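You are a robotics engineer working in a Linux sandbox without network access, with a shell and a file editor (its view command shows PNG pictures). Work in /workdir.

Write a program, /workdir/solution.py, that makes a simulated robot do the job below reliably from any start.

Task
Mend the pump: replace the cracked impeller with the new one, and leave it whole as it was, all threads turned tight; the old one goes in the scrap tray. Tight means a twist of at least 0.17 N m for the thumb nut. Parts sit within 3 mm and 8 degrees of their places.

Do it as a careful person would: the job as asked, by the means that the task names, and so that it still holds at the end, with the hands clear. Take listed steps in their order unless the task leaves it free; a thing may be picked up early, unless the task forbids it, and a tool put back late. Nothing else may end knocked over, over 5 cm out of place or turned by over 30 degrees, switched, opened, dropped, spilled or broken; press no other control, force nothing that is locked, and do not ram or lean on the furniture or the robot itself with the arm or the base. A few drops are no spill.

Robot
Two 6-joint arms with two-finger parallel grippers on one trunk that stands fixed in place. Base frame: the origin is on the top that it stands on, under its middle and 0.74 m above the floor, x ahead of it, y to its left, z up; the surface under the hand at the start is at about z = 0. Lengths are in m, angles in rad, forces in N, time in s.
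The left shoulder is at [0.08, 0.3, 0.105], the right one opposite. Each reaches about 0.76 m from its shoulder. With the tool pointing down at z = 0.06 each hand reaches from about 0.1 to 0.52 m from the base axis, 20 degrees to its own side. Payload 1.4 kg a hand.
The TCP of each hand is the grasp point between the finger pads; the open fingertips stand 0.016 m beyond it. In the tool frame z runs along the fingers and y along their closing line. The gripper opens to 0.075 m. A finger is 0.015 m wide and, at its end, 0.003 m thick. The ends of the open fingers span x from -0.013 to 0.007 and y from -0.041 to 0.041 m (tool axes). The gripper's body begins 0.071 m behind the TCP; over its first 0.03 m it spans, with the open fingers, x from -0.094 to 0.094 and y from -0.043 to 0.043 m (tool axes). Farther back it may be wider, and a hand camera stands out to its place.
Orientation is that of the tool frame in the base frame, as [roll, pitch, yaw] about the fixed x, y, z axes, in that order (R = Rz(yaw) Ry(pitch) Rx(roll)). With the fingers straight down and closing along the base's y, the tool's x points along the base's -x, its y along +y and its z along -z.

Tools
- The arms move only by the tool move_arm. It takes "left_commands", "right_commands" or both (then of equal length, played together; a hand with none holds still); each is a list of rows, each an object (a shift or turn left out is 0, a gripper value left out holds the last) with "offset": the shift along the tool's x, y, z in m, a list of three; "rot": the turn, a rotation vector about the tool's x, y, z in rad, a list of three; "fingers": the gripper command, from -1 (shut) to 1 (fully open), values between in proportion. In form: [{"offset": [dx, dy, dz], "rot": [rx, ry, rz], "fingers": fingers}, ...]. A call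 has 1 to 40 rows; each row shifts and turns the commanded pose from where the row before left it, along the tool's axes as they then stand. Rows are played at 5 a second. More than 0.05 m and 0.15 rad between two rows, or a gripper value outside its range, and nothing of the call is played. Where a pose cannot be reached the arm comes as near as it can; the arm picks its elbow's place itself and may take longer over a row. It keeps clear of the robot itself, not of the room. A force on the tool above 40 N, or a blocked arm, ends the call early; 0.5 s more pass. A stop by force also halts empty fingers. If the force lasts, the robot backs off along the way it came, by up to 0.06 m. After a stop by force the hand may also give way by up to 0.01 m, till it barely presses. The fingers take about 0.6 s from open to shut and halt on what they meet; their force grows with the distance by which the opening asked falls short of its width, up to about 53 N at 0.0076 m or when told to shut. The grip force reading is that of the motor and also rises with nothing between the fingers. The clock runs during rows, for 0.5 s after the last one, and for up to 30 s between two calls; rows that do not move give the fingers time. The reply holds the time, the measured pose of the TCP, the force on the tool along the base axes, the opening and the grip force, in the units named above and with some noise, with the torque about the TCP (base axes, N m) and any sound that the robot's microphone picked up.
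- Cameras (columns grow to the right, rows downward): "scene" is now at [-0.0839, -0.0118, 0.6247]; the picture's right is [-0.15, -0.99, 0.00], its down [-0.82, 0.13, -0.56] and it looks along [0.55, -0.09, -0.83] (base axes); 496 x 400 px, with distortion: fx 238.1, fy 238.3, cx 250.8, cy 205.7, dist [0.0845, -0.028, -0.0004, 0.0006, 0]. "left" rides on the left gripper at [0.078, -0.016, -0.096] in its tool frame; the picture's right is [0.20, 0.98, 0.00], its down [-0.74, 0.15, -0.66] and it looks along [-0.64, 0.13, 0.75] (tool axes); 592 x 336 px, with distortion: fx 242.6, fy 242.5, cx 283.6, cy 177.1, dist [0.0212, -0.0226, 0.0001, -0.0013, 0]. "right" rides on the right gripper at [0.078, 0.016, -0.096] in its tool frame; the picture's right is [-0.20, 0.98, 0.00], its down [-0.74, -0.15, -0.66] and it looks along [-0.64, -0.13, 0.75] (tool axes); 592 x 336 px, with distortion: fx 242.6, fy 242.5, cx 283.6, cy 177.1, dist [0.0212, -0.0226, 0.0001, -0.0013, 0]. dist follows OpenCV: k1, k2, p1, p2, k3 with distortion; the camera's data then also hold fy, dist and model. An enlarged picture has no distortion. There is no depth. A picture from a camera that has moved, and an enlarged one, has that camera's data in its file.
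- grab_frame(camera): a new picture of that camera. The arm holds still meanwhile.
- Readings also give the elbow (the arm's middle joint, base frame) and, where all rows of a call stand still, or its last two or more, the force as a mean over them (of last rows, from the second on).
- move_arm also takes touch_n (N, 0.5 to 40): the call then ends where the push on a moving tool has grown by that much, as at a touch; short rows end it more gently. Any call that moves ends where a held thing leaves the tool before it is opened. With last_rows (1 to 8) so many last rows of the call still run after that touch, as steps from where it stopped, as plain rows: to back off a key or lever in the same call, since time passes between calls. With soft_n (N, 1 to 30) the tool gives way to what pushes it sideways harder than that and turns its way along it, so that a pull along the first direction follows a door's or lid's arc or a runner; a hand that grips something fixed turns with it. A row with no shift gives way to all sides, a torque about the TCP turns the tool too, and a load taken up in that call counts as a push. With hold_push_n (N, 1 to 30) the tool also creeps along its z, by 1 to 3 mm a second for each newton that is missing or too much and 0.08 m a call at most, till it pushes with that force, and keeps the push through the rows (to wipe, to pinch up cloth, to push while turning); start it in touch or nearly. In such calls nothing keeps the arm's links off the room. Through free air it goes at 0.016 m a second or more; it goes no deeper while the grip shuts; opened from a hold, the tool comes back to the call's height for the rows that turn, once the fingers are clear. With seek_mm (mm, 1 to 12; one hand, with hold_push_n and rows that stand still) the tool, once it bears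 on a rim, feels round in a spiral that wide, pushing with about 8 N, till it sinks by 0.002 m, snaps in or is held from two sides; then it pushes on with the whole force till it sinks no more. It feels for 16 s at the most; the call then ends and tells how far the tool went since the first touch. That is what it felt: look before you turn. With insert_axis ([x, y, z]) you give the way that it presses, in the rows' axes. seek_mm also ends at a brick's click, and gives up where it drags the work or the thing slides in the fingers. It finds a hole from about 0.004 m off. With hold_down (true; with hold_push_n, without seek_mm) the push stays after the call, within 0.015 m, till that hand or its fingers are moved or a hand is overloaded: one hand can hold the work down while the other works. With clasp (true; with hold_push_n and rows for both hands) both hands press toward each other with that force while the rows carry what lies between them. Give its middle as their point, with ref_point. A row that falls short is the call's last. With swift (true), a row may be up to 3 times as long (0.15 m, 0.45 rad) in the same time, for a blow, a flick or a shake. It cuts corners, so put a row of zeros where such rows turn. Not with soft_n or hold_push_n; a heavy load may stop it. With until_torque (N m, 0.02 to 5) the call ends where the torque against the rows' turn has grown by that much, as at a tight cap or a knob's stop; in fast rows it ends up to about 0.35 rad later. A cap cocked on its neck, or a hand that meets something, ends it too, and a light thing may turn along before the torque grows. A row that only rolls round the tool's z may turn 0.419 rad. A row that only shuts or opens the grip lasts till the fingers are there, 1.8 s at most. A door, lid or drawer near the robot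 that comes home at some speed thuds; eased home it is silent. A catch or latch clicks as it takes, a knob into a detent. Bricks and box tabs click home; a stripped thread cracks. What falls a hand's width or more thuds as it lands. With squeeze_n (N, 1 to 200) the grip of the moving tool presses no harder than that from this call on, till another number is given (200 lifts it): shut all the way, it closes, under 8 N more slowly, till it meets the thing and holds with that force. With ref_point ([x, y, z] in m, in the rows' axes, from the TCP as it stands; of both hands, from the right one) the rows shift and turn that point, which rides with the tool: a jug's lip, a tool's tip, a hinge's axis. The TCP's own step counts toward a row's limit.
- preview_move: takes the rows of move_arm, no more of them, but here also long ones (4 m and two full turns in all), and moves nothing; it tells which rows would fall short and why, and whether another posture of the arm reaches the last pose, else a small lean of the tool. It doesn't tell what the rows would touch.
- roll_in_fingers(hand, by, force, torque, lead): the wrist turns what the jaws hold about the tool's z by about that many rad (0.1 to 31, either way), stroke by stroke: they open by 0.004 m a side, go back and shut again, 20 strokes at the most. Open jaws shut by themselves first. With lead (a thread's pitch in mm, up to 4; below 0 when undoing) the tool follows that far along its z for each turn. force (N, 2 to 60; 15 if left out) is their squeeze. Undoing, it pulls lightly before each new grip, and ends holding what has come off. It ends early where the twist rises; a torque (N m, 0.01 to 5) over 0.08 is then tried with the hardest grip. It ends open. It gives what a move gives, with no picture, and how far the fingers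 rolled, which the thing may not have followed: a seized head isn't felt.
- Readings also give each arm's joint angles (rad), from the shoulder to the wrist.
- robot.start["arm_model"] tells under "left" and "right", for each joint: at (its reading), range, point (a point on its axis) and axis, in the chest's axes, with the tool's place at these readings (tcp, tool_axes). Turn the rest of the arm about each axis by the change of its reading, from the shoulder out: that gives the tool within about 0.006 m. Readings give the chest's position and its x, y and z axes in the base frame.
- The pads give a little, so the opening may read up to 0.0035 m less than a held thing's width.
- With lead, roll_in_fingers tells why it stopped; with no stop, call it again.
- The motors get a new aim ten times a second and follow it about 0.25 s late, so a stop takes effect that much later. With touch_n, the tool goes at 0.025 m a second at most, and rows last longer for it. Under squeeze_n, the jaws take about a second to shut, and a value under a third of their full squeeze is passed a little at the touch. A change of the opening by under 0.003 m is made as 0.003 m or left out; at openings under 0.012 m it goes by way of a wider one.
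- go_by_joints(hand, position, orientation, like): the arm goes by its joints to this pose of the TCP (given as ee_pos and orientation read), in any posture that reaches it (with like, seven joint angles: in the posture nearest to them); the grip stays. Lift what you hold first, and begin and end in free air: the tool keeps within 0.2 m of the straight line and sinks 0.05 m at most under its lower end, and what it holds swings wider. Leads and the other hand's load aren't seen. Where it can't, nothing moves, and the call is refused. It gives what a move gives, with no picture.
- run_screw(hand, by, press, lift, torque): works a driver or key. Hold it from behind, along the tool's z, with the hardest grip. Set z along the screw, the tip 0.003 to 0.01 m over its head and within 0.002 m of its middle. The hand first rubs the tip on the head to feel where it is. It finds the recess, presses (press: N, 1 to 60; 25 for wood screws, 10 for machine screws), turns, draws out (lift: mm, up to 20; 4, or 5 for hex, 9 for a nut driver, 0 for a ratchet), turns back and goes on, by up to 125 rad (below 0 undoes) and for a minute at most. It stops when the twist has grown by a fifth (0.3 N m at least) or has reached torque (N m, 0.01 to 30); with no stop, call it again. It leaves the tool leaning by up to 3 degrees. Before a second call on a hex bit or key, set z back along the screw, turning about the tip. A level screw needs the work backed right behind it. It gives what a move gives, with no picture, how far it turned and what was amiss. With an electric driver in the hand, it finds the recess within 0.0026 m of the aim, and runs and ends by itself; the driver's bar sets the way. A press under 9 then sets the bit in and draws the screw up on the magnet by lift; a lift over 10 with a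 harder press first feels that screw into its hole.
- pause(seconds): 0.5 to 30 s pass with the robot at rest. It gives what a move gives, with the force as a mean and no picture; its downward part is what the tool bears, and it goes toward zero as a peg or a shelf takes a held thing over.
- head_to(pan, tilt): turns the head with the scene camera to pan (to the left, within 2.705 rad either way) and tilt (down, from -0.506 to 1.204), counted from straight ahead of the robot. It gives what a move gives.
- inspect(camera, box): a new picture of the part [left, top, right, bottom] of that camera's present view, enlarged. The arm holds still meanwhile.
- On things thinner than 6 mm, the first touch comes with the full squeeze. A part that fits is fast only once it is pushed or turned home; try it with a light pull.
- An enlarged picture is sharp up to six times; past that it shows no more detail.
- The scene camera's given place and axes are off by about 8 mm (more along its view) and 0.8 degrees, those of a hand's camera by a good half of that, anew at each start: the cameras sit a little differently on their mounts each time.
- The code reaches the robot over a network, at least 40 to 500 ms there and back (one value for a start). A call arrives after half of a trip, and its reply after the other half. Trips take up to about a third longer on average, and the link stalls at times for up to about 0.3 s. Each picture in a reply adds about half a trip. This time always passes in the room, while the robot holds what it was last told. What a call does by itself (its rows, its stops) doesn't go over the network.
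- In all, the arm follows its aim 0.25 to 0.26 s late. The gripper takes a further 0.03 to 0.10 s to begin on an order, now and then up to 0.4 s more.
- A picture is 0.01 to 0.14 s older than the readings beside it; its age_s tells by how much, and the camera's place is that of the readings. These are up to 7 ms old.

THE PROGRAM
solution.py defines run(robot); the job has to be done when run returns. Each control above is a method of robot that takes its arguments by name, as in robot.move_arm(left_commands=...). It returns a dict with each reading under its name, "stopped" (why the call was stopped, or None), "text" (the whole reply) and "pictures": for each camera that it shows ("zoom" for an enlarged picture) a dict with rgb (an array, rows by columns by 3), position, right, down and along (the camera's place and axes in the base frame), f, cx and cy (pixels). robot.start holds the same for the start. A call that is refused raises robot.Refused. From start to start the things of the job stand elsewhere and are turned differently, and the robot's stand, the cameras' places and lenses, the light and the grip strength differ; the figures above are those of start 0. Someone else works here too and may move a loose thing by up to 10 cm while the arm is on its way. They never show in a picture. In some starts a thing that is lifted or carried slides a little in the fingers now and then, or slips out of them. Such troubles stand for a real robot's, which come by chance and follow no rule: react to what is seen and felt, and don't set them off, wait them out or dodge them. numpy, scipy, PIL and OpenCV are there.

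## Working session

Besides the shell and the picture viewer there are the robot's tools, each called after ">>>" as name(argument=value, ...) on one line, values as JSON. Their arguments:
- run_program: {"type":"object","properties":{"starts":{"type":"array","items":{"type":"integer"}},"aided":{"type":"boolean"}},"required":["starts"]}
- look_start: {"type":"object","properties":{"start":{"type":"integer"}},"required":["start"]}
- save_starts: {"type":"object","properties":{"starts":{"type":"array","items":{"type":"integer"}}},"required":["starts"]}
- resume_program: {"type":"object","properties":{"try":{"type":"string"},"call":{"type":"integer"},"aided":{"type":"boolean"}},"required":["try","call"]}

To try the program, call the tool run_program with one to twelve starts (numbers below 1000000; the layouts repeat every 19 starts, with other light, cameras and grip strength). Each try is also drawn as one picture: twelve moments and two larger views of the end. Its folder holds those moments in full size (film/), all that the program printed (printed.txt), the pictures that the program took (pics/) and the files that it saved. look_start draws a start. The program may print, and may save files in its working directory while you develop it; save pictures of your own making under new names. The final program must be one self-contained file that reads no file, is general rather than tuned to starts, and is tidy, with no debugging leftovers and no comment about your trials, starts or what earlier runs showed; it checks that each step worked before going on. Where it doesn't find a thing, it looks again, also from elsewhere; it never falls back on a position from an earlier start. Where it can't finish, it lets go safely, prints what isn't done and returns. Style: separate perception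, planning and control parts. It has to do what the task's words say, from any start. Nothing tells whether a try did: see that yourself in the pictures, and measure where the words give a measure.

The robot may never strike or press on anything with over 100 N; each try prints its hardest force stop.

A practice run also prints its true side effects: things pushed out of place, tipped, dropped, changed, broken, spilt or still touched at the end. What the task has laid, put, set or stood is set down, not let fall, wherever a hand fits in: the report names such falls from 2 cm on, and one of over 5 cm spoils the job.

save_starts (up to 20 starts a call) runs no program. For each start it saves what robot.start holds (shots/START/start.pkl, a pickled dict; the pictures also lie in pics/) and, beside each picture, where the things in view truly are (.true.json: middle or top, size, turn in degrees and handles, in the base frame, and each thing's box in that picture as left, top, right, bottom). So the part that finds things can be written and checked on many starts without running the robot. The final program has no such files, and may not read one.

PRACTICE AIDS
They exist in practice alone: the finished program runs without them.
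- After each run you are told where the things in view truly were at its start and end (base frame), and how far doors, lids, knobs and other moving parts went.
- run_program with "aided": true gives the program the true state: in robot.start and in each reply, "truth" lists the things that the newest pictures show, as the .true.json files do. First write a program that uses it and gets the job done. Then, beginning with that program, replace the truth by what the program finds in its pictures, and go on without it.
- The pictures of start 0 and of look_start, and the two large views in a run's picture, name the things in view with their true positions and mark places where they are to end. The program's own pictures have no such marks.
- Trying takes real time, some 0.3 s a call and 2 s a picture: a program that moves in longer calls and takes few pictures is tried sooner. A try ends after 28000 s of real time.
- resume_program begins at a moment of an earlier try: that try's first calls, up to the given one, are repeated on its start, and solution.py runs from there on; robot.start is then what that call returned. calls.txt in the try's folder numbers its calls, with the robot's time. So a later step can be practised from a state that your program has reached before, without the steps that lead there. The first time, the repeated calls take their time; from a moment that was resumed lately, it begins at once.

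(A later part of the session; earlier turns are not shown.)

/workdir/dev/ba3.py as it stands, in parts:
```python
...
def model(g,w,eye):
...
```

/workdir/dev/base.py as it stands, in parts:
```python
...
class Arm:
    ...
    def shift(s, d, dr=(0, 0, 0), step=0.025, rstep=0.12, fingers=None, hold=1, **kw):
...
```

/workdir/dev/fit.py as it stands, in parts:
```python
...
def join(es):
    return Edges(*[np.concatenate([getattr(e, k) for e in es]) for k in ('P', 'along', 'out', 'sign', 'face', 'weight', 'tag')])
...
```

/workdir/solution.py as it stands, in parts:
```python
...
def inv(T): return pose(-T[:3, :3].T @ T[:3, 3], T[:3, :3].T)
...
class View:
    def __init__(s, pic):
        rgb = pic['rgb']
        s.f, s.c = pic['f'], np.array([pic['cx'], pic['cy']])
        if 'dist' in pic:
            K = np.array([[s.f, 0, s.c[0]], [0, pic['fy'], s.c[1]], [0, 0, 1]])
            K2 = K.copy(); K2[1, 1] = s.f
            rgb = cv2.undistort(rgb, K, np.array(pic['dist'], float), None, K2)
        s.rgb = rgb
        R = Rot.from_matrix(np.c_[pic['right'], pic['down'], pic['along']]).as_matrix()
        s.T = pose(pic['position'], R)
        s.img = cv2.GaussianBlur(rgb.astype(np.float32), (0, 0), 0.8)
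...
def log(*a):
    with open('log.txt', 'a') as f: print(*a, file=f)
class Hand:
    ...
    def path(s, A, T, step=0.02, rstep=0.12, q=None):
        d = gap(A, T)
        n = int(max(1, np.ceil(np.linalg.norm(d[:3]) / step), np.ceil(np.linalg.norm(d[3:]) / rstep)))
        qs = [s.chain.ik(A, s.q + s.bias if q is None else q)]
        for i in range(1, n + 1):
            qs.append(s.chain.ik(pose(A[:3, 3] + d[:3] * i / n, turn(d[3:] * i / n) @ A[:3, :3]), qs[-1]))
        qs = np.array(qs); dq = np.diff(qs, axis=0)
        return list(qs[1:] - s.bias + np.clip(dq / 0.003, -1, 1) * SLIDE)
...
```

View /tmp/m.png

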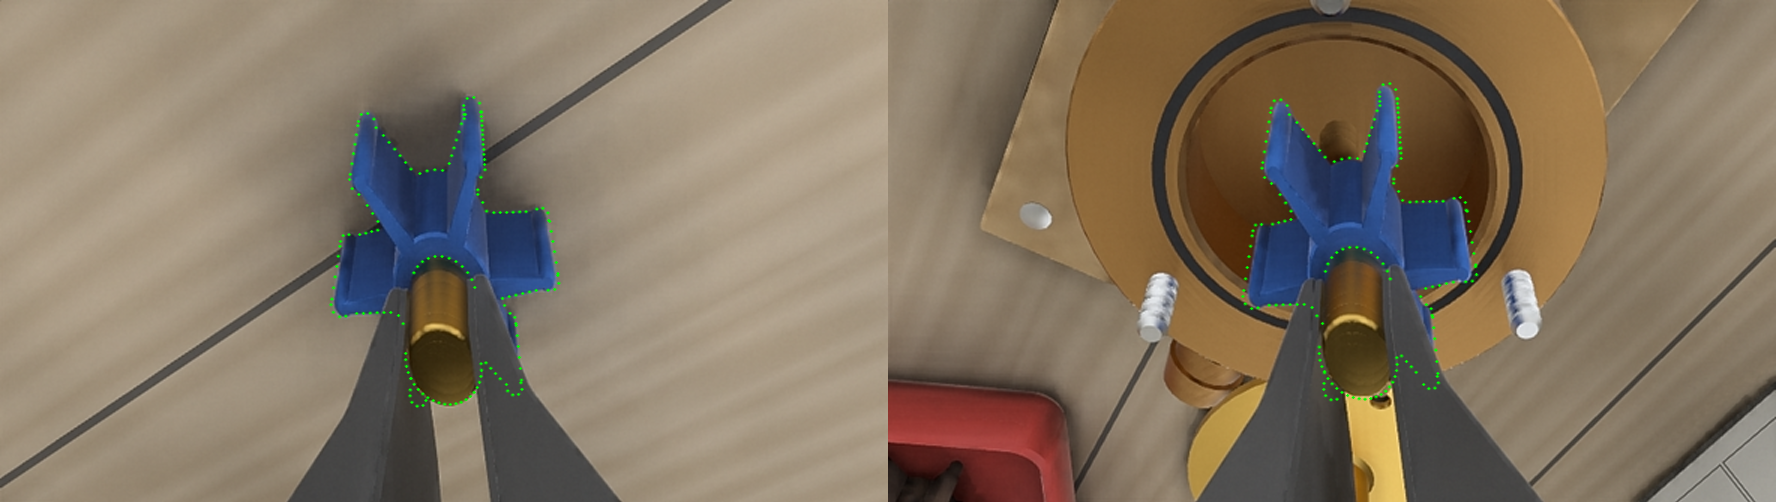

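```bash
cd /workdir
mkdir -p src; cat > src/1_geometry.py <<'E'
"""Mend the pump: swap its cracked impeller for the new one and close it up tight again.

Perception fits edge models of the parts to the pictures. Planning chooses arms, grasps, resting
places and routes. Control drives the soft arms by their joints and calibrates them on the pump.
The job at the end strings the steps together and checks each of them.
"""
import copy
import itertools

import cv2
import numpy as np
from scipy.spatial.transform import Rotation

UP = np.array([0.0, 0.0, 1.0])


class Trouble(Exception):
    """A step could not be done."""


class Dropped(Trouble):
    """The held part has left the fingers."""


# ======================================================================================
# Geometry
# ======================================================================================

def pose(position=(0, 0, 0), rotation=None):
    T = np.eye(4)
    T[:3, 3] = position
    if rotation is not None:
        T[:3, :3] = rotation
    return T


def turn(vector):
    return Rotation.from_rotvec(vector).as_matrix()


def placed(x, y, z=0.0, yaw=0.0):
    """The pose of an upright thing."""
    return pose((x, y, z), turn(yaw * UP))


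def inverse(T):
    return pose(-T[:3, :3].T @ T[:3, 3], T[:3, :3].T)


def apply(T, points):
    return np.asarray(points) @ T[:3, :3].T + T[:3, 3]


def raised(T, height):
    return pose(height * UP) @ T


def gap(A, B):
    """The shift and the turn from pose A to pose B, in the outer frame."""
    return np.r_[B[:3, 3] - A[:3, 3], Rotation.from_matrix(B[:3, :3] @ A[:3, :3].T).as_rotvec()]


def unit(vectors):
    return vectors / np.maximum(np.linalg.norm(vectors, axis=-1, keepdims=True), 1e-12)


def wrap(angle, period=2 * np.pi):
    return (angle + period / 2) % period - period / 2


def heading(vector):
    return np.arctan2(vector[1], vector[0])


def lean(T):
    """The angle between a frame's z and the vertical."""
    return np.arccos(np.clip(T[2, 2], -1, 1))


def levelled(T):
    """The pose turned upright about its own origin by the shortest way."""
    return pose(T[:3, 3], turn(unit(np.cross(T[:3, 2], UP)) * lean(T)) @ T[:3, :3])


def ring(radius, z, count=24, centre=(0, 0)):
    angles = (np.arange(count) + 0.5) * 2 * np.pi / count
    return np.c_[centre[0] + radius * np.cos(angles), centre[1] + radius * np.sin(angles), np.full(count, z)]


def drum(radius, bottom, top, count=24, centre=(0, 0)):
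    return np.vstack([ring(radius, z, count, centre) for z in (bottom, top)])


def pointing_down(position, yaw):
    """The tool pose with the fingers down and the hand's camera looking along yaw."""
    return pose(position, turn(yaw * UP) @ np.diag([-1.0, 1.0, -1.0]))


def tool_yaw(T):
    return heading(-T[:3, 0])

E
cat > src/2_perception.py <<'E'

# ======================================================================================
# Perception: pictures and the fitting of edge models
# ======================================================================================

# Contrast of an edge (inside less outside) in the channels brightness, yellowness and redness.
LIGHT, YELLOW, RED = np.eye(3)
EITHER = np.zeros(3)
# When an edge shows: always, on the side facing the camera, on the other side, on the outline
# of the whole shape, or on that outline where the line of sight grazes an upright wall.
ALWAYS, NEAR, FAR, OUTLINE, GRAZING = range(5)


def channels(rgb, blur):
    r, g, b = np.moveaxis(np.log(cv2.GaussianBlur(rgb.astype(np.float32), (0, 0), blur) + 14), 2, 0)
    return np.dstack([(r + g + b) / 3, 0.45 * r + 0.55 * g - b, 2 * (r - g)]).astype(np.float32)


class View:
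    """A picture without distortion, and where its camera stood."""

    def __init__(self, picture):
        self.rgb, self.f = picture["rgb"], picture["f"]
        self.centre = np.array([picture["cx"], picture["cy"]])
        if "dist" in picture:
            ideal = np.array([[self.f, 0, self.centre[0]], [0, self.f, self.centre[1]], [0, 0, 1]])
            lens = ideal.copy()
            lens[1, 1] = picture["fy"]
            self.rgb = cv2.undistort(self.rgb, lens, np.array(picture["dist"], float), None, ideal)
        axes = np.c_[picture["right"], picture["down"], picture["along"]]
        self.pose = pose(picture["position"], Rotation.from_matrix(axes).as_matrix())
        self.size = np.array(self.rgb.shape[1::-1])
        self.channels = channels(self.rgb, 0.8)
        self.covered = self.blank()

    def blank(self):
        return np.zeros(self.rgb.shape[:2], np.uint8)

    def pixels(self, points):
        """Where points in the camera's frame appear."""
        return self.centre + self.f * points[..., :2] / np.maximum(points[..., 2:], 1e-3)

    def project(self, points):
        """Where points in the base frame appear."""
        return self.pixels(apply(inverse(self.pose), points))

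    def on_level(self, pixels, z):
        """The points at height z that appear at these pixels."""
        flat = (np.asarray(pixels, float) - self.centre) / self.f
        rays = np.concatenate([flat, np.ones(flat.shape[:-1] + (1,))], -1) @ self.pose[:3, :3].T
        return self.pose[:3, 3] + rays * (z - self.pose[2, 3]) / np.minimum(rays[..., 2:], -1e-3)

    def paint(self, solids):
        """The mask of convex solids, each given by its corners in the camera's frame."""
        mask = self.blank()
        for corners in solids:
            spots = np.round(np.clip(self.pixels(corners), -8000, 8000) * 8).astype(np.int32)
            cv2.fillConvexPoly(mask, cv2.convexHull(spots), 1, cv2.LINE_8, 3)
        return mask

    def covering(self, solids, margin=0.0012):
        """This view with the parts left out that lie behind solids given in the base frame."""
        width = 2 * int(margin * self.f / 0.13 + 1.5) + 1
        mask = self.paint([apply(inverse(self.pose), corners) for corners in solids])
        view = copy.copy(self)
        view.covered = self.covered | cv2.dilate(mask, cv2.getStructuringElement(cv2.MORPH_ELLIPSE, (width, width)))
        return view

    def sample(self, image, pixels):
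        spots = np.clip(np.round(pixels).astype(int), 0, self.size - 1)
        return image[spots[..., 1], spots[..., 0]]


EDGE = np.dtype([("at", float, 3), ("along", float, 3), ("out", float, 3), ("sign", float, 3),
                 ("shows", int), ("weight", float)])


def edges(points, along, out, sign, shows, weight):
    made = np.zeros(len(points), EDGE)
    for name, value in zip(EDGE.names, (points, along, out, sign, shows, weight)):
        made[name] = value
    return made


def rim(radius, z, count, sign=EITHER, shows=ALWAYS, weight=1.0, centre=(0, 0)):
    out = ring(1, 0, count)
    return edges(ring(radius, z, count, centre), np.cross(UP, out), out, sign, shows, weight)


def line(start, end, out, count, sign=EITHER, shows=ALWAYS, weight=1.0):
    span = np.subtract(end, start)
    return edges(start + np.outer((np.arange(count) + 0.5) / count, span), unit(span), out, sign, shows, weight)


class Shape:
    """Edge points of a thing, the upright posts that can hide them and the solids of its outline."""

    def __init__(self, edge_lists=(), posts=(), solids=()):
        self.edges = np.concatenate(list(edge_lists) + [np.zeros(0, EDGE)])
        self.posts, self.solids = list(posts), list(solids)

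    def __add__(self, other):
        return Shape([self.edges, other.edges], self.posts + other.posts, self.solids + other.solids)

    def mapped(self, matrix=np.eye(3), shift=np.zeros(3)):
        """The shape turned about its z or squashed, and then shifted."""
        moved = self.edges.copy()
        moved["at"] = moved["at"] @ matrix.T + shift
        moved["along"] = unit(moved["along"] @ matrix.T)
        moved["out"] = unit(moved["out"] @ np.linalg.inv(matrix))
        posts = [(*(matrix[:2, :2] @ (x, y) + shift[:2]), bottom + shift[2], top + shift[2], radius)
                 for x, y, bottom, top, radius in self.posts]
        return Shape([moved], posts, [corners @ matrix.T + shift for corners in self.solids])

    def behind_posts(self, eye):
        points = self.edges["at"]
        sight = eye - points
        hidden = np.zeros(len(points), bool)
        for x, y, bottom, top, radius in self.posts:
            enter, leave = np.sort([(z - points[:, 2]) / sight[:, 2] for z in (bottom, top)], axis=0).clip(0, 1)
            aside = points[:, :2] - (x, y)
            nearest = -(aside * sight[:, :2]).sum(1) / ((sight[:, :2] ** 2).sum(1) + 1e-12)
            miss = aside + np.clip(nearest, enter, leave)[:, None] * sight[:, :2]
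            hidden |= (leave > enter + 0.004) & (np.linalg.norm(miss, axis=1) < radius)
        return hidden

    def seen(self, view, T):
        """The edges that show at pose T in the camera's frame, their pixels and outward normals."""
        points, shows = self.edges["at"], self.edges["shows"]
        eye = inverse(T)[:3, 3]
        sight = unit(eye - points)
        facing = (sight * self.edges["out"]).sum(1)
        inner = apply(T, points)
        pixels = view.pixels(inner)
        along, out = (view.pixels(apply(T, points + 1e-4 * self.edges[key])) - pixels for key in ("along", "out"))
        normals = unit(np.c_[along[:, 1], -along[:, 0]])
        normals *= np.where((normals * out).sum(1) < 0, -1, 1)[:, None]
        good = (inner[:, 2] > 0.02) & np.all((pixels > 3) & (pixels < view.size - 4), axis=1)
        good &= ~self.behind_posts(eye) & (view.sample(view.covered, pixels) == 0)
        good &= ((shows != NEAR) | (facing > 0.08)) & ((shows != FAR) | (facing < 0.08))
        good &= (shows != GRAZING) | (np.abs(facing) < 0.2 * np.linalg.norm(sight[:, :2], axis=1))
        if self.solids:
            body = view.paint([apply(T, corners) for corners in self.solids])
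            good &= (shows < OUTLINE) | (view.sample(body, pixels + 1.8 * normals) == 0)
        return self.edges[good], pixels[good], normals[good]


def nearest_edges(view, pixels, normals, signs, reach):
    """How far along each normal the picture's matching edge lies, and how clear it is (0 to 1)."""
    steps = np.arange(-reach - 1, reach + 1.01, 0.5)
    sideways = np.c_[-normals[:, 1], normals[:, 0]]
    profile = 0
    for side in (-1, 0, 1):
        spots = ((pixels + side * sideways)[:, None] + steps[:, None] * normals[:, None]).astype(np.float32)
        profile += cv2.remap(view.channels, spots[..., 0], spots[..., 1], cv2.INTER_LINEAR,
                             borderMode=cv2.BORDER_REPLICATE) / 3
    contrast, steps = profile[:, :-4] - profile[:, 4:], steps[2:-2]
    strength = np.where(signs.any(1)[:, None], np.maximum((contrast * signs[:, None]).sum(2), 0),
                        np.linalg.norm(contrast, axis=2))
    peaks = (strength[:, 1:-1] >= strength[:, :-2]) & (strength[:, 1:-1] > strength[:, 2:])
    merit = peaks * np.minimum(strength[:, 1:-1], 0.25) * np.exp(-(steps[1:-1] / reach) ** 2)
    best = merit.argmax(1) + 1
    before, peak, after = (strength[np.arange(len(pixels)), best + k] for k in (-1, 0, 1))
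    between = np.clip(0.5 * (before - after) / np.minimum(before - 2 * peak + after, -1e-6), -1, 1)
    return steps[best] + 0.5 * between, (merit.max(1) > 0) * np.clip((peak - 0.03) / 0.1, 0, 1)


def squashing(axis, ratio):
    return np.eye(3) + (ratio - 1) * np.outer(axis, axis)


class Fit:
    """A shape's pose in the base frame, and the share of its edges that the picture bears out."""

    def __init__(self, T, support, count=0):
        self.pose, self.support, self.count = T, support, count


def refine(view, shape, start, prior, spread, reach, squash):
    """Pulls a pose in the camera's frame onto the picture's edges by robust least squares."""
    axis, expected = squash or (UP, 1.0)
    stiffness = np.diag(1 / np.square(np.r_[spread, 0.03 if squash else 1e-6]))
    T, ratio = start, expected
    for reach in np.maximum(reach * np.array([1, 0.65, 0.4, 0.25, 0]), 2):
        shown, pixels, normals = shape.mapped(squashing(axis, ratio)).seen(view, T)
        if len(shown) < 12:
            return Fit(view.pose @ prior, 0.0)
        offsets, clarity = nearest_edges(view, pixels, normals, shown["sign"], reach)
        targets = pixels + offsets[:, None] * normals
        rigid = shown["at"] @ squashing(axis, 1 / ratio)
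        for _ in range(4):
            points = rigid @ squashing(axis, ratio)
            inner = apply(T, points)
            misses = ((targets - view.pixels(inner)) * normals).sum(1)
            slope = np.c_[normals, -(normals * inner[:, :2]).sum(1) / inner[:, 2]] * (view.f / inner[:, 2:]) @ T[:3, :3]
            J = np.c_[slope, np.cross(points, slope), (slope @ axis) * (rigid @ axis)]
            weights = clarity * shown["weight"] / (1 + (4 * misses / reach) ** 2)
            home = np.r_[gap(np.eye(4), inverse(T) @ prior), expected - ratio]
            step = np.linalg.solve(J.T @ (weights[:, None] * J) + stiffness, J.T @ (weights * misses) + stiffness @ home)
            T, ratio = T @ pose(step[:3], turn(step[3:6])), ratio + step[6]
    agreeing = shown["weight"] * clarity * (np.abs(misses) < 1)
    return Fit(view.pose @ T, agreeing.sum() / shown["weight"].sum(), len(shown))


def coarse_poses(view, shape, prior, span, depths, yaws):
    """Tries shifts across the view, along it and turns about the part's axis; gives the best few."""
    middle = apply(prior, shape.edges["at"].mean(0))
    scale = view.f / max(middle[2], 0.02)
    stride = max(1.5, span * scale / 16)
    soft = channels(view.rgb, 0.6 * stride)
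    slopes = np.dstack([cv2.Sobel(soft, cv2.CV_32F, dx, 1 - dx) * stride / 4 for dx in (1, 0)])
    slopes[view.covered > 0] = slopes[[0, -1]] = slopes[:, [0, -1]] = 0
    strides = round(span * scale / stride)
    shifts = stride * np.array(list(itertools.product(range(-strides, strides + 1), repeat=2)))
    found = []
    for yaw, depth in itertools.product(yaws, depths):
        T = pose(unit(middle) * depth) @ prior @ placed(0, 0, 0, yaw)
        shown, pixels, normals = shape.seen(view, T)
        if len(shown) < 12:
            continue
        sampled = view.sample(slopes, pixels + shifts[:, None])
        across = -sampled[..., :3] * normals[:, :1] - sampled[..., 3:] * normals[:, 1:]
        along = sampled[..., :3] * normals[:, 1:] - sampled[..., 3:] * normals[:, :1]
        match = np.where(shown["sign"].any(1), (across * shown["sign"]).sum(2), np.linalg.norm(across, axis=2))
        merit = np.clip((match - np.linalg.norm(along, axis=2)) / 0.15, 0, 1) @ shown["weight"] / shown["weight"].sum()
        found.append((merit.max(), pose(np.r_[shifts[merit.argmax()] * (middle[2] + depth) / view.f, 0]) @ T))
    return [T for _, T in sorted(found, key=lambda entry: -entry[0])[:3]], stride


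def locate(view, shape, guess, span=0.005, depth=0.0, yaws=(0.0,), spread=(0.01, 0.01, 0.01, 0.1, 0.1, 0.1), squash=None):
    """Finds a shape within span of a guessed pose; spread says how far each freedom may stray.

    squash is (axis, ratio) for a soft part that a grip has flattened by about that ratio."""
    prior = inverse(view.pose) @ guess
    depths = np.linspace(-depth, depth, 2 * int(np.ceil(depth / max(0.003, span / 5))) + 1)
    flattened = shape.mapped(squashing(*squash)) if squash else shape
    starts, stride = coarse_poses(view, flattened, prior, span, depths, yaws)
    fits = [refine(view, shape, T, prior, spread, max(6, 2.5 * stride), squash) for T in starts]
    return max(fits + [Fit(guess, 0.0)], key=lambda fit: fit.support)


# ======================================================================================
# Perception: the shapes of the parts, each with its origin under its axis
# ======================================================================================

STUDS = [0.041 * np.array([np.cos(angle), np.sin(angle), 0]) for angle in np.radians([0, 120, 240])]
BOARD_HALF, BOARD_TOP = np.array([0.062, 0.085]), 0.015
SEAT, FLANGE, SHAFT_TIP, STUD_TIP = 0.050, 0.072, 0.074, 0.0875
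COVER_TOP = FLANGE + 0.004
TRAY_HALF, TRAY_FLOOR, TRAY_TOP = np.array([0.055, 0.05]), 0.004, 0.028


def board_shape():
    (x, y), lists = BOARD_HALF, []
    for side in (1, -1):
        lists += [rim(0.0041, 0.0162, 14, -YELLOW, centre=(side * 0.05, end * 0.073)) for end in (1, -1)]
        lists.append(line((side * x, -0.078, BOARD_TOP), (side * x, 0.078, BOARD_TOP), (side, 0, 0), 24, YELLOW, FAR, 0.5))
        lists.append(line((-0.056, side * y, BOARD_TOP), (0.056, side * y, BOARD_TOP), (0, side, 0), 18, YELLOW, FAR, 0.5))
    hoses = [(0, side * along, 0.038, 0.06, 0.013) for side in (1, -1) for along in (0.05, 0.062, 0.074)]
    return Shape(lists, [(0, 0, 0.06, 0.0708, 0.0495), (0, 0, BOARD_TOP, 0.06, 0.036)] + hoses)


def flange_shape():
    return Shape([rim(0.03427, FLANGE, 80, -LIGHT), rim(0.032, FLANGE, 80, LIGHT),
                  rim(0.04994, 0.0712, 100, YELLOW, FAR, 0.5)])


def stud_shape(foot):
    return Shape([rim(0.00292, 0.0869, 12, -YELLOW, FAR), rim(0.003, foot, 12, -YELLOW, NEAR)],
                 [(0, 0, foot + 0.001, 0.0859, 0.0022)])


def cover_shape():
    lists = [rim(0.05, 0.004, 100, YELLOW, FAR), rim(0.05, 0.004, 100, EITHER, NEAR, 0.4),
             rim(0.0151, 0.004, 30, EITHER, NEAR, 0.5), rim(0.0129, 0.006, 36, -LIGHT, NEAR),
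             rim(0.0129, 0.0226, 36, LIGHT, NEAR)]
    return Shape(lists, [(0, 0, 0.006, 0.0226, 0.0127), (0, 0, -0.004, 0.0036, 0.0497)])


def holes_shape():
    return Shape([rim(0.0035, 0.004, 18, -YELLOW, centre=stud) for stud in STUDS])


def nut_shape(sign):
    return Shape([rim(0.0106, 0.016, 44, sign), rim(0.0032, 0.016, 20)],
                 [(0, 0, 0.005, 0.0155, 0.012), (0, 0, 0, 0.005, 0.008)])


def stem_shape():
    return Shape([rim(0.0082, 0.038, 40, EITHER, FAR), rim(0.0078, 0.0205, 30, EITHER, NEAR)],
                 [(0, 0, 0.021, 0.0375, 0.0072)])


def vanes_shape():
    foot, top, bead, tip = 0.001, 0.0201, 0.00207, (0.0258, 0)
    lists = [rim(bead, z, 8, -YELLOW, OUTLINE, centre=tip) for z in (foot, top)]
    lists += [line((0.013, side * 0.00243, z), (0.023, side * 0.00157, z), (0, side, 0), 6, -YELLOW, OUTLINE)
              for side in (1, -1) for z in (foot, top)]
    lists += [line((*at[:2], foot), (*at[:2], top), out, 6, -YELLOW, GRAZING)
              for at, out in zip(ring(bead, 0, 16, tip), ring(1, 0, 16))]
    blade = np.array([(x, side * y, z) for x, y in ((0.011, 0.0026), (0.025, 0.0014)) for side in (1, -1) for z in (foot, top)])
    vane = Shape(lists, solids=[blade, drum(bead, foot, top, 12, tip)])
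    hub = Shape([rim(0.0124, z, 40, -YELLOW, OUTLINE) for z in (foot, 0.0205)],
                solids=[drum(0.0124, foot, 0.0205), drum(0.008, 0.0205, 0.0385)])
    return sum((vane.mapped(turn(k * np.pi / 3 * UP)) for k in range(6)), hub)


def finger_shape(opening, eye):
    """The edges of both fingers in the tool's frame, for a camera at eye."""
    lists = []
    for side in (1, -1):
        y = side * opening / 2
        if side * (y - eye[1]) > 0.008:
            lists.append(line((0.005, y + side * 1e-4, 0.016), (-0.004, y + side * 1e-4, 0.016), UP, 12, -LIGHT))
            lists.append(line((-0.00846, y + side * 1e-4, 0.013), (-0.03104, y + side * 1e-4, -0.02), (-1, 0, 1), 30, -LIGHT))
        for (y0, z0), (y1, z1), count in (((0.00287, 0.0132), (0.00662, -0.0078), 20), ((0.0085, -0.0147), (0.01488, -0.03), 12)):
            lists.append(line((0.007, y + side * y0, z0), (0.007, y + side * y1, z1), (0, side, 0), count, -LIGHT))
        lists.append(line((0.006, y + side * 0.0008, 0.016), (0.006, y + side * 0.0018, 0.016), UP, 4, -LIGHT))
    return Shape(lists)


def finger_solids(opening):
    """The fingers and the slide behind them as convex solids in the tool's frame."""
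    solids = [np.array(list(itertools.product((0.01, -0.094), (-0.06, 0.06), (-0.052, -0.068))))]
    for side in (1, -1):
        cuts = [[(x, side * (opening / 2 + y), z) for x in (0.007, -0.0064 - 0.684 * (0.016 - z)) for y in (0, thickness)]
                for z, thickness in ((0.016, 0.0024), (-0.012, 0.0074), (-0.052, 0.024))]
        solids += [np.array(lower + upper) for lower, upper in zip(cuts, cuts[1:])]
    return solids

E
python - <<'E'
import sys; sys.path.insert(0,'/workdir/dev')
from kin import *
import pickle, json
st = pickle.load(open('/workdir/shots/0/start.pkl','rb'))
print(json.dumps(st['arm_model']))
for n in range(19):
    st = pickle.load(open(f'/workdir/shots/{n}/start.pkl','rb')); tr={}
    for t in json.load(open(f'/workdir/shots/{n}/pics/000_scene.true.json'))['things']: tr[t['name']]=t
    g=lambda k:(tr[k]['centre'][:2],tr[k]['yaw']) if k in tr else None
    print(n,g('pump cover')[0],'imp',g('new impeller'),'tray',g('scrap tray'),'leaf',g('pump leaflet'),st['left_ee_pos'],st['right_ee_pos'][0],st['chest position'],[k for k in tr if k not in('pump cover','new impeller','scrap tray','pump leaflet','scrap','thumb nut')])
E
```

```text
{"left": {"at": [0.00803, 0.43337, 0.00017, 1.31336, 1.40499, 1.56504, 0.0089], "range": [[-2.58309, 3.01942], [-1.53589, 2.05949], [0.0, 0.0], [0.03491, 3.05433], [-1.53589, 1.53589], [0.03491, 3.10669], [-2.05949, 2.05949]], "point": [[0.06, 0.3, -0.0409], [0.08, 0.2998, 0.0], [0.08, 0.2998, 0.0], [0.1909, 0.2989, 0.2396], [0.4426, 0.2969, 0.2558], [0.4813, 0.2966, 0.1814], [0.4415, 0.2967, 0.1465]], "axis": [[0.0, 0.0, -1.0], [0.0081, 1.0, 0.0], [0.0, 0.0, 0.0], [0.0081, 1.0, 0.0], [0.0081, 1.0, 0.0], [0.9999, -0.0081, -0.01], [0.0101, 0.0056, 0.9999]], "slides": [false, false, false, false, false, false,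 false], "tcp": [0.3961, 0.2959, 0.016], "tool_axes": [[-1.0, -0.0009, 0.0101], [-0.0009, 1.0, -0.0056], [-0.0101, -0.0056, -0.9999]]}, "right": {"at": [0.00908, 0.44419, 0.0, 1.28526, 1.43187, 1.56382, 0.01082], "range": [[-2.58309, 3.01942], [-1.53589, 2.05949], [0.0, 0.0], [0.03491, 3.05433], [-1.53589, 1.53589], [0.03491, 3.10669], [-2.05949, 2.05949]], "point": [[0.06, -0.3, -0.0409], [0.08, -0.2998, 0.0], [0.08, -0.2998, 0.0], [0.1935, -0.2988, 0.2384], [0.4449, -0.2965, 0.2589], [0.4829, -0.2962, 0.1842], [0.4427, -0.2963, 0.1496]], "axis": [[0.0, 0.0, 1.0], [-0.009, 1.0, 0.0], [0.0, 0.0, 0.0], [-0.009, 1.0, 0.0], [-0.009, 1.0, 0.0], [-0.9998, -0.009, 0.0199], [-0.0199, 0.0067, -0.9998]], "slides": [false, false, false, false, false, false, false], "tcp": [0.3961, -0.2953, 0.0196], "tool_axes": [[-0.9998, 0.0018, 0.0199], [0.0019, 1.0, 0.0067], [-0.0199, 0.0067, -0.9998]]}}
0 [0.33, -0.048] imp ([0.19, 0.096], 63.0) tray ([0.282, -0.261], -67.0) leaf ([0.601, -0.173], -90.0) [0.3961, 0.2961, 0.121] 0.3961 [0.0, -0.0001, 0.105] []
1 [0.28, -0.048] imp ([0.302, 0.117], -180.0) tray ([0.192, -0.225], -115.0) leaf ([0.554, -0.077], -98.0) [0.3933, 0.2952, 0.1224] 0.3966 [-0.0001, -0.0001, 0.105] []
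2 [0.33, 0.052] imp ([0.173, 0.142], -7.0) tray ([0.28, -0.129], -96.0) leaf ([0.605, 0.144], -91.0) [0.3971, 0.2952, 0.1208] 0.3973 [-0.0001, 0.0, 0.105] []
3 [0.23, 0.052] imp ([0.23, 0.26], -157.0) tray ([0.251, -0.146], -105.0) leaf ([0.488, -0.061], -102.0) [0.3975, 0.2956, 0.1193] 0.3034 [-0.0002, -0.0, 0.1049] []
4 [0.28, 0.052] imp ([0.166, 0.135], 4.0) tray ([0.16, -0.083], -127.0) leaf ([0.494, -0.005], -78.0) [0.3961, 0.2952, 0.1206] 0.3964 [0.0, -0.0, 0.1049] []
5 [0.28, -0.048] imp ([0.296, 0.134], 179.0) tray ([0.229, -0.256], -64.0) leaf ([0.509, -0.126], -78.0) [0.3982, 0.2956, 0.1141] 0.3965 [0.0001, 0.0, 0.105] []
6 [0.33, 0.002] imp ([0.22, 0.118], -64.0) tray ([0.271, -0.19], -59.0) leaf ([0.566, 0.015], -99.0) [0.3965, 0.2948, 0.1207] 0.3987 [0.0001, 0.0, 0.1049] []
7 [0.28, -0.048] imp ([0.34, 0.152], -116.0) tray ([0.28, -0.272], -99.0) leaf ([0.485, -0.172], -100.0) [0.3967, 0.2956, 0.1269] 0.3046 [0.0001, -0.0001, 0.1051] []
8 [0.33, 0.052] imp ([0.25, 0.2], 31.0) tray ([0.309, -0.185], -105.0) leaf ([0.521, -0.073], -96.0) [0.3972, 0.2949, 0.1271] 0.3987 [0.0001, -0.0001, 0.105] []
9 [0.28, 0.052] imp ([0.359, 0.207], 80.0) tray ([0.144, -0.093], -101.0) leaf ([0.568, 0.093], -88.0) [0.3968, 0.2952, 0.123] 0.397 [0.0001, -0.0001, 0.1052] []
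10 [0.33, 0.052] imp ([0.287, 0.192], 144.0) tray ([0.23, -0.159], -67.0) leaf ([0.523, 0.147], -94.0) [0.3959, 0.2953, 0.1211] 0.3969 [0.0002, -0.0002, 0.1049] []
11 [0.28, 0.002] imp ([0.176, -0.084], 94.0) tray ([0.265, -0.207], -97.0) leaf ([0.512, 0.056], -70.0) [0.3041, 0.2958, 0.1405] 0.3966 [-0.0, -0.0002, 0.105] []
12 [0.23, -0.098] imp ([0.232, 0.062], 178.0) tray ([0.259, -0.335], -74.0) leaf ([0.468, -0.198], -98.0) [0.3975, 0.2947, 0.1255] 0.3041 [-0.0, 0.0, 0.1053] []
13 [0.33, -0.048] imp ([0.197, 0.198], -48.0) tray ([0.305, -0.292], -118.0) leaf ([0.561, -0.084], -100.0) [0.397, 0.2945, 0.1211] 0.3963 [0.0, 0.0, 0.1048] []
14 [0.33, -0.048] imp ([0.251, 0.176], 28.0) tray ([0.24, -0.238], -102.0) leaf ([0.532, 0.06], -90.0) [0.3966, 0.2952, 0.1219] 0.3969 [0.0001, 0.0, 0.1049] []
15 [0.23, 0.052] imp ([0.218, 0.215], -125.0) tray ([0.164, -0.137], -65.0) leaf ([0.446, -0.077], -101.0) [0.3944, 0.2953, 0.1248] 0.3044 [0.0001, 0.0001, 0.1049] []
16 [0.28, 0.052] imp ([0.382, -0.011], -169.0) tray ([0.222, -0.123], -93.0) leaf ([0.535, 0.036], -89.0) [0.3987, 0.2951, 0.1161] 0.3982 [-0.0002, 0.0001, 0.1048] []
17 [0.28, -0.048] imp ([0.158, 0.083], 84.0) tray ([0.341, -0.275], -88.0) leaf ([0.558, -0.069], -91.0) [0.3968, 0.2953, 0.1218] 0.393 [0.0002, -0.0, 0.1049] []
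18 [0.33, 0.052] imp ([0.206, 0.244], -118.0) tray ([0.29, -0.127], -117.0) leaf ([0.515, 0.11], -88.0) [0.3968, 0.2953, 0.1194] 0.3988 [0.0001, -0.0, 0.1049] []
```

```bash
cd /workdir; python - <<'E'
import pickle, numpy as np, glob
np.set_printoptions(linewidth=200)
L=[]
for f in sorted(glob.glob('runs/*/log.pkl')):
    d=pickle.load(open(f,'rb'))
    if isinstance(d,dict): L+=[l for l in d.get('log',[]) if isinstance(l,tuple) and len(l)==4 and np.shape(l[0])==(6,)]
print(len(L))
for j in range(6):
    m=[(l[0][j],l[1][j],l[3][j]) for l in L if l[0][j]!=0]
    m.sort(key=lambda x:abs(x[0]))
    print('J%d'%(j+1),' '.join('%d>%d'%(round(abs(a)*1e3),round(b*np.sign(a)*1e3)) for a,b,c in m))
    print('    idle', np.abs([l[1][j] for l in L if l[0][j]==0]).max().round(4), np.std([l[1][j] for l in L if l[0][j]==0]).round(4))
E
```

```text
32
J1 4>3 4>8 5>3 5>10 5>3 5>5 6>2 6>4 7>4 8>4 10>2
    idle 0.004 0.0015
J2 2>7 3>2 3>2 3>8 3>3 4>5 4>7 4>1 4>1 4>3 5>4 5>0 5>-1 5>6 6>3 7>3 7>10 9>5 12>-1 18>15
    idle 0.0032 0.0018
J3 4>0 28>9 40>29
    idle 0.0143 0.0043
J4 3>2 4>-1 4>7 4>14 5>11 5>7 6>5 6>9 6>5 8>11 10>6 10>10 22>13 37>26
    idle 0.0091 0.0034
J5 2>9 2>8 2>6 2>8 2>0 2>7 3>5 3>4 3>5 4>8 5>10 5>6 6>8 6>7 6>3 6>6 6>7 8>12 8>12 8>6 11>7 12>12 13>12
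    idle 0.0025 0.0015
J6 3>4 4>4 4>2 4>4 6>11 7>3 7>10 7>9 8>10 9>11 10>7 10>17 10>4 13>10 13>16 14>9 17>18
    idle 0.0017 0.0008
```

```bash
cd /workdir; cat > src/3_planning.py <<'E'

# ======================================================================================
# Planning: kinematics, obstacles, grasps and routes
# ======================================================================================

SHOULDER, WRIST_PITCH = 1, 3
MOST_ROLL = 2.05  # how far the tool may turn either way from pointing away from its arm's foot


class Chain:
    """The kinematics of one arm."""

    def __init__(self, model, chest):
        self.joints = [i for i, axis in enumerate(model["axis"]) if np.linalg.norm(axis) > 0.5]
        self.rest, points, axes, limits = (np.array(model[key], float)[self.joints] for key in ("at", "point", "axis", "range"))
        self.points, self.axes = points, unit(axes)
        self.low, self.high = limits.T
        self.tip = pose(model["tcp"], Rotation.from_matrix(np.array(model["tool_axes"]).T).as_matrix())
        self.root = chest

    def corrected(self, shift, offsets):
        """The same arm with its foot shifted and constant offsets on its joints."""
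        chain = copy.copy(self)
        chain.root, chain.rest = shift @ self.root, self.rest - offsets
        return chain

    def carrying(self, grip):
        """The same arm ending in a part that sits at this pose in the tool's frame."""
        chain = copy.copy(self)
        chain.tip = self.tip @ grip
        return chain

    @property
    def foot(self):
        return apply(self.root, self.points[0])

    def pose_and_jacobian(self, q):
        T, axes, points = self.root, [], []
        for axis, point, R in zip(self.axes, self.points, turn(self.axes * (q - self.rest)[:, None])):
            axes.append(T[:3, :3] @ axis)
            points.append(apply(T, point))
            T = T @ pose(point - R @ point, R)
        T = T @ self.tip
        return T, np.r_[np.cross(axes, T[:3, 3] - points).T, np.transpose(axes)]

    def pose(self, q):
        return self.pose_and_jacobian(q)[0]

    def solve(self, goal, seed, margin=0.02):
        """Joint angles for a pose. At a joint's limit the place is kept and the tool leans."""
        weights = np.array([1, 1, 1, 0.02, 0.02, 0.02])
        low, high = self.low + margin, self.high - margin
        q = np.clip(seed, low, high)
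        for _ in range(25):
            T, J = self.pose_and_jacobian(q)
            J, miss, free = J * weights[:, None], gap(T, goal) * weights, np.ones(6)
            for _ in range(2):
                A = J * free
                step = np.linalg.solve(A.T @ A + 1e-7 * np.eye(6), A.T @ miss)
                free = free * ~(((q <= low) & (step < 0)) | ((q >= high) & (step > 0)))
                if free.all():
                    break
            q = np.clip(q + step * min(1, 0.4 / (np.abs(step).max() + 1e-12)), low, high)
            if np.abs(step).max() < 1e-4:
                break
        return q

    def follow(self, poses, seed):
        path = [seed]
        for T in poses:
            path.append(self.solve(T, path[-1]))
        return np.array(path[1:])

    def tool_at(self, position, roll):
        """The tool pointing down at a position, turned by roll from facing away from the foot."""
        return pointing_down(position, heading(position - self.foot) + roll)

    def roll_of(self, T):
        return wrap(tool_yaw(T) - heading(T[:3, 3] - self.foot))

    def sweep(self, start, end, pace=0.04, turn_pace=0.35):
        """Tool poses along a straight line, the roll changing evenly; the last is the end itself."""
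        first, last = self.roll_of(start), self.roll_of(end)
        way = end[:3, 3] - start[:3, 3]
        count = int(np.ceil(max(np.linalg.norm(way) / pace, abs(last - first) / turn_pace, 1e-3)))
        shares = np.arange(1, count) / count
        return [self.tool_at(start[:3, 3] + share * way, first + share * (last - first)) for share in shares] + [end]


class Block:
    """A box about a pose, its sides rounded out by a radius: a drum where the box has no width."""

    def __init__(self, T, half, radius=0.0):
        self.inward, self.half, self.radius = inverse(T), np.array(half), radius

    @classmethod
    def standing(cls, T, height, half=(0, 0), radius=0.0):
        return cls(T @ pose(height / 2 * UP), (*half, height / 2), radius)

    def distance(self, points):
        beyond = np.abs(apply(self.inward, points)) - self.half
        aside = np.linalg.norm(beyond[..., :2].clip(0), axis=-1) + beyond[..., :2].max(-1).clip(None, 0) - self.radius
        return np.hypot(aside.clip(0), beyond[..., 2].clip(0)) + np.maximum(aside, beyond[..., 2]).clip(None, 0)


def clearance(points, blocks):
    return min([block.distance(points).min() for block in blocks] + [1.0])


def hand_points(opening):
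    """Points over the fingers, the gripper's body and its camera, in the tool's frame."""
    points = []
    for z in np.linspace(0.016, -0.068, 8):
        depth = 0.016 - z
        thickness = 0.0024 + 0.18 * depth + 0.2 * max(depth - 0.028, 0)
        across = np.linspace(0.007, -0.0064 - 0.684 * depth, 3)
        points += [(x, side * (opening / 2 + y), z) for x in across for side in (1, -1) for y in (0, thickness)]
    points += itertools.product(np.linspace(-0.094, 0.105, 11), np.linspace(-0.043, 0.043, 5), (-0.071, -0.11))
    points += itertools.product((-0.094, 0.0), (-0.05, 0.05), (-0.15, -0.2))
    return np.array(points)


def lean_needed(chain, T):
    """How far the tool must depart from a pose to get there, in rad; a missed place counts heavily."""
    miss = gap(chain.pose(chain.solve(T, ready_angles(chain, T), margin=0.04)), T)
    return np.linalg.norm(miss[3:]) + 50 * np.linalg.norm(miss[:3])


def ready_angles(chain, T):
    """A seed for solving: the arm's starting posture, swung and rolled toward a pose."""
    q = (chain.low + chain.high) / 2
    q[1:5] = 0.44, 1.3, 1.4, 1.565
    q[0] = heading(T[:3, 3] - chain.foot) * np.sign(chain.axes[0, 2])
    q[5] = chain.roll_of(T) * np.sign(chain.axes[5, 2])
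    return q


def grasp_cost(chain, T, rise, points, blocks):
    """How bad it is to work at a tool pose and rise from it: out of reach, or close to things."""
    room = min(clearance(apply(raised(T, height), points), blocks) for height in (0, rise))
    unreached = lean_needed(chain, T) + 0.3 * lean_needed(chain, raised(T, rise))
    return 100 * unreached + 200 * max(0.02 - room, 0) ** 2 / 0.02 + 1000 * max(0.004 - room, 0) + 10 * (abs(chain.roll_of(T)) > MOST_ROLL + 0.01)


def best_grasp(chain, position, rise, points, blocks, extra=lambda T: 0.0):
    """The best tool pose pointing down at a position, and its cost."""
    choices = [chain.tool_at(position, roll) for roll in np.linspace(-1.9, 1.9, 21)]
    costs = [grasp_cost(chain, T, rise, points, blocks) + extra(T) + 0.05 * abs(chain.roll_of(T)) for T in choices]
    return choices[np.argmin(costs)], min(costs)


def stroke_range(chain, position, rise, points, blocks):
    """The widest span of roll over which the tool can stand upright at a position and a little above."""
    rolls = np.linspace(-MOST_ROLL, MOST_ROLL, 29)
    poses = [chain.tool_at(position, roll) for roll in rolls]
    good = [lean_needed(chain, raised(T, rise)) < 0.02 and clearance(apply(T, points), blocks) > 0.008 for T in poses]
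    spans = [list(span) for ok, span in itertools.groupby(range(len(rolls)), good.__getitem__) if ok]
    widest = max(spans, key=len, default=[0])
    return rolls[widest[0]], rolls[widest[-1]]


def route(chain, q, goal, points, blocks, margin=0.014):
    """Legs of tool poses that rise, cross over the blocks as low as is safe, and come down on the goal."""
    start = chain.pose(q)
    lowest = max(start[2, 3], goal[2, 3])
    best = None
    for height, bow in itertools.product(lowest + np.arange(0, 0.16, 0.008), (0, 0.05, 0.1)):
        first, last = (chain.tool_at(np.r_[T[:2, 3], height], chain.roll_of(T)) for T in (start, goal))
        middle = (first[:3, 3] + last[:3, 3]) / 2 - (bow, 0, 0)
        middle = chain.tool_at(middle, (chain.roll_of(first) + chain.roll_of(last)) / 2)
        corners = [first, middle, last] if bow else [first, last]
        fine = [T for A, B in zip(corners, corners[1:]) for T in chain.sweep(A, B, 0.01, 0.12)]
        room = clearance(np.array([apply(T, points) for T in [first] + fine]), blocks)
        merit = min(room, margin) - 0.02 * bow - 0.03 * (height - lowest)
        if best is None or merit > best[0]:
            best = merit, corners
        if room >= margin and not bow:
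            break
    corners = [start] + [T for T in best[1] if min(np.linalg.norm(T[:3, 3] - end[:3, 3]) for end in (start, goal)) > 0.003] + [goal]
    return [chain.sweep(A, B, 0.03, 0.3) for A, B in zip(corners, corners[1:])]

E
cat > src/4_control.py <<'E'

# ======================================================================================
# Control: one soft arm with its gripper and camera
# ======================================================================================

STIFFNESS = np.array([80, 80, 80, 10, 10, 10.0])                   # N m per rad of lag
STICKING = np.array([0.008, 0.016, 0.013, 0.009, 0.010, 0.011])    # lag at which a joint breaks loose
SLIDING = np.array([0.005, 0.010, 0.007, 0.005, 0.007, 0.007])     # lag while it slides
SCATTER = np.array([0.003, 0.0035, 0.004, 0.0035, 0.0025, 0.003])  # how far a small step strays
JOINT_SETS = [np.array(chosen) for chosen in itertools.product((False, True), repeat=6) if any(chosen)]
WIDEST = 0.075


class Arm:
    """Commands are kept as joint angles, so the lag behind them tells the load on each joint."""

    def __init__(self, robot, side):
        start = robot.start
        self.robot, self.side = robot, side
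        self.motors = Chain(start["arm_model"][side], pose(start["chest position"], np.transpose(start["chest axes"])))
        self.chain = self.motors
        self.errors = np.zeros(9)
        self.doubt = np.diag(np.square([0.04] * 6 + [0.01, 0.01, 0.02]))
        self.read(start)
        self.home, self.command, self.holds = self.pose, None, None
        self.lens = View(start["pictures"][side])
        self.mount = self.given_mount = inverse(self.pose) @ self.lens.pose

    @property
    def pose(self):
        return self.chain.pose(self.q)

    @property
    def lag(self):
        return self.command - self.q

    def read(self, reply):
        def reading(name):
            return reply[f"{self.side}_{name}"]
        T = pose(reading("ee_pos"), Rotation.from_euler("xyz", reading("orientation")).as_matrix())
        self.q = self.motors.solve(T, np.array(reading("joint angles"))[self.motors.joints], margin=-0.1)
        self.opening = reading("opening")

    def resync(self):
        """Makes the command known by sending the arm to where it stands."""
        q = np.clip(self.q, self.motors.low + 0.005, self.motors.high - 0.005)
        T = self.motors.pose(q)
        try:
            self.read(self.robot.go_by_joints(hand=self.side, position=T[:3, 3].tolist(),
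                                              orientation=Rotation.from_matrix(T[:3, :3]).as_euler("xyz").tolist()))
        except self.robot.Refused:
            pass
        self.command = q

    def play(self, steps, rest=1, **options):
        """Plays joint commands and, given as plain numbers, openings of the fingers."""
        if self.command is None:
            self.resync()
        rows, swift = [], False
        for step in steps:
            if np.isscalar(step):
                rows.append({"fingers": float(np.clip(2 * step / WIDEST - 1, -1, 1))})
                continue
            step = np.clip(step, self.motors.low + 0.004, self.motors.high - 0.004)
            size = gap(self.motors.pose(self.command), self.motors.pose(step))
            pieces = int(max(np.linalg.norm(size[:3]) / 0.12, np.linalg.norm(size[3:]) / 0.44)) + 1
            swift |= np.linalg.norm(size[:3]) > 0.048 or np.linalg.norm(size[3:]) > 0.145
            for q in np.linspace(self.command, step, pieces + 1)[1:]:
                move = inverse(self.motors.pose(self.command)) @ self.motors.pose(q)
                rows.append({"offset": move[:3, 3].tolist(), "rot": Rotation.from_matrix(move[:3, :3]).as_rotvec().tolist()})
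                self.command = q
        rows += [{} for _ in range(rest)]
        stopped = None
        while rows and not stopped:
            reply = self.robot.move_arm(**{f"{self.side}_commands": rows[:40]}, swift=bool(swift), **options)
            self.read(reply)
            rows, stopped = rows[40:], reply["stopped"]
        if stopped:
            self.resync()
        if self.holds and self.opening < self.holds.least_width:
            part, self.holds = self.holds, None
            raise Dropped(f"the {part.name} slipped out of the fingers")
        return not stopped

    def led(self, path, start=None):
        """Commands that run ahead of a joint path by as much as friction makes the joints trail."""
        way, commands = np.zeros(6), []
        for before, q in zip([self.q if start is None else start, *path], path):
            way = np.clip(way + (q - before) / 0.004, -1, 1)
            commands.append(q + way * SLIDING)
        return commands

    def straining(self, chain, force=0.0, twist=0.0):
        """The lag at which the joints exert an upward force and a twist about the vertical."""
        return chain.pose_and_jacobian(self.q)[1].T @ (0, 0, force, 0, 0, twist) / STIFFNESS

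    def glide(self, *legs, opening=None):
        """Moves through legs of tool poses, with a short halt at each corner."""
        poses = [T for leg in legs for T in leg + leg[-1:]]
        return self.play([opening] * (opening is not None) + self.led(self.chain.follow(poses, self.q)), rest=0)

    def move(self, goal, pace=0.008, opening=None):
        return self.glide(self.chain.sweep(self.pose, goal, pace, 0.2), opening=opening)

    def settle(self, chain, goal, tolerance, tries=10):
        """Nudges as few joints as it takes until the chain's end is within tolerance of the goal."""
        for attempt in range(tries + 1):
            T, J = chain.pose_and_jacobian(self.q)
            miss, J = gap(T, goal) / tolerance, J / np.array(tolerance)[:, None]
            if max(np.hypot(*miss[:2]), *np.abs(miss[2:])) < 1:
                return True
            if attempt == tries:
                return False
            options = []
            for chosen in JOINT_SETS:
                step = np.zeros(6)
                step[chosen] = np.linalg.lstsq(J[:, chosen], miss, rcond=None)[0]
                options.append((np.square(miss - J @ step).sum() + 0.6 * np.square(J * SCATTER * chosen).sum(), step))
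            step = min(options, key=lambda option: option[0])[1]
            kick = np.sign(step) * np.maximum(np.abs(step) + SLIDING, 1.1 * STICKING)
            self.play([self.q + kick, self.q + step + np.sign(step) * SLIDING])

    def dip(self, chain, depth, force):
        """Lowers the chain's end by the shoulder alone, so that no other joint strays, and leans on it."""
        lever = chain.pose_and_jacobian(self.q)[1][2, SHOULDER]
        shoulder = np.eye(6)[SHOULDER]
        angle = -depth / lever - np.sign(lever) * SLIDING[SHOULDER] - force * lever / STIFFNESS[SHOULDER]
        self.play([self.q + shoulder * angle * share for share in np.linspace(0, 1, 6)])

    def slide(self, chain, goal, most_force, step=0.004):
        """Pushes or pulls the chain's end straight to the goal, harder while it is held back."""
        way, force = np.sign(goal[2, 3] - chain.pose(self.q)[2, 3]), 0.0
        for _ in range(40):
            left = way * (goal[2, 3] - chain.pose(self.q)[2, 3])
            if left < 0.001 or force > most_force:
                break
            aim = chain.solve(raised(goal, -way * max(left - step, 0)), self.q)
            command = self.led([aim])[0] + self.straining(chain, way * force)
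            self.play(list(np.linspace(self.command, command, 3)[1:]))
            gain = left - way * (goal[2, 3] - chain.pose(self.q)[2, 3])
            force = max(force + (3 if gain < 0.3 * min(step, left) else -1.5 if gain > 1.2 * step else 0), 0)
        self.relax()
        return left < 0.001

    def relax(self):
        self.play([self.q], rest=0)

    def shut(self, squeeze):
        self.play([self.q, 0.0], rest=0, squeeze_n=squeeze)

    def let_go(self, opening):
        self.holds = None
        self.play([self.q, opening], rest=0)

    # ---- the hand's camera

    def look(self, points=None):
        """A picture from the hand, enlarged on the given points, with the fingers left out."""
        if points is None:
            reply = self.robot.grab_frame(camera=self.side)
        else:
            self.lens.pose = self.pose @ self.mount
            reply = self.robot.inspect(camera=self.side, box=frame_around(self.lens, points))
        view = View(next(iter(reply["pictures"].values())))
        self.q = self.motors.solve(view.pose @ inverse(self.given_mount), self.q, margin=-0.1)
        view.pose = self.pose @ self.mount
        return view

    def past_fingers(self, view):
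        return view.covering([apply(self.pose, corners) for corners in finger_solids(self.opening)])

    def find_camera(self):
        """Finds where the camera truly sits on the hand, from the outline of the open fingers."""
        view = self.look(apply(self.pose, list(itertools.product((-0.03, 0.02), (-0.058, 0.058), (-0.01, 0.02)))))
        shape = finger_shape(self.opening, self.mount[:3, 3])
        fit = locate(view, shape, self.pose, span=0.012, depth=0.016, spread=(0.01,) * 3 + (0.007,) * 3)
        if fit.support > 0.5:
            self.mount = inverse(fit.pose) @ view.pose
        return fit.support > 0.5

    def correct(self, true_pose):
        """Learns the joints' offsets and the foot's place from a sighting of the tool's true pose."""
        def foot_shift():
            return placed(*self.errors[6:8], 0, self.errors[8])
        T, J = self.motors.corrected(foot_shift(), self.errors[:6]).pose_and_jacobian(self.q)
        H = np.c_[J, np.eye(6)[:, :2], np.r_[np.cross(UP, T[:3, 3]), UP]]
        noise = 0.005 ** 2 * J @ J.T + np.diag(np.square([0.0005] * 3 + [0.005] * 3))
        self.doubt[:6, :6] += 0.002 ** 2 * np.eye(6)
        gain = self.doubt @ H.T @ np.linalg.inv(H @ self.doubt @ H.T + noise)
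        self.errors = self.errors + gain @ gap(T, true_pose)
        self.doubt = self.doubt - gain @ H @ self.doubt
        offsets = self.motors.corrected(foot_shift(), 0).solve(true_pose, self.q + self.errors[:6], margin=-0.5) - self.q
        self.chain = self.motors.corrected(foot_shift(), offsets)


def frame_around(view, points):
    """The box of a camera's picture that holds the points."""
    pixels = view.project(points)
    low = np.clip(pixels.min(0), 0, view.size - 30)
    high = np.clip(pixels.max(0), low + 30, view.size)
    return [int(value) for value in (*low, *high)]

E
```

```text
(no output)
```

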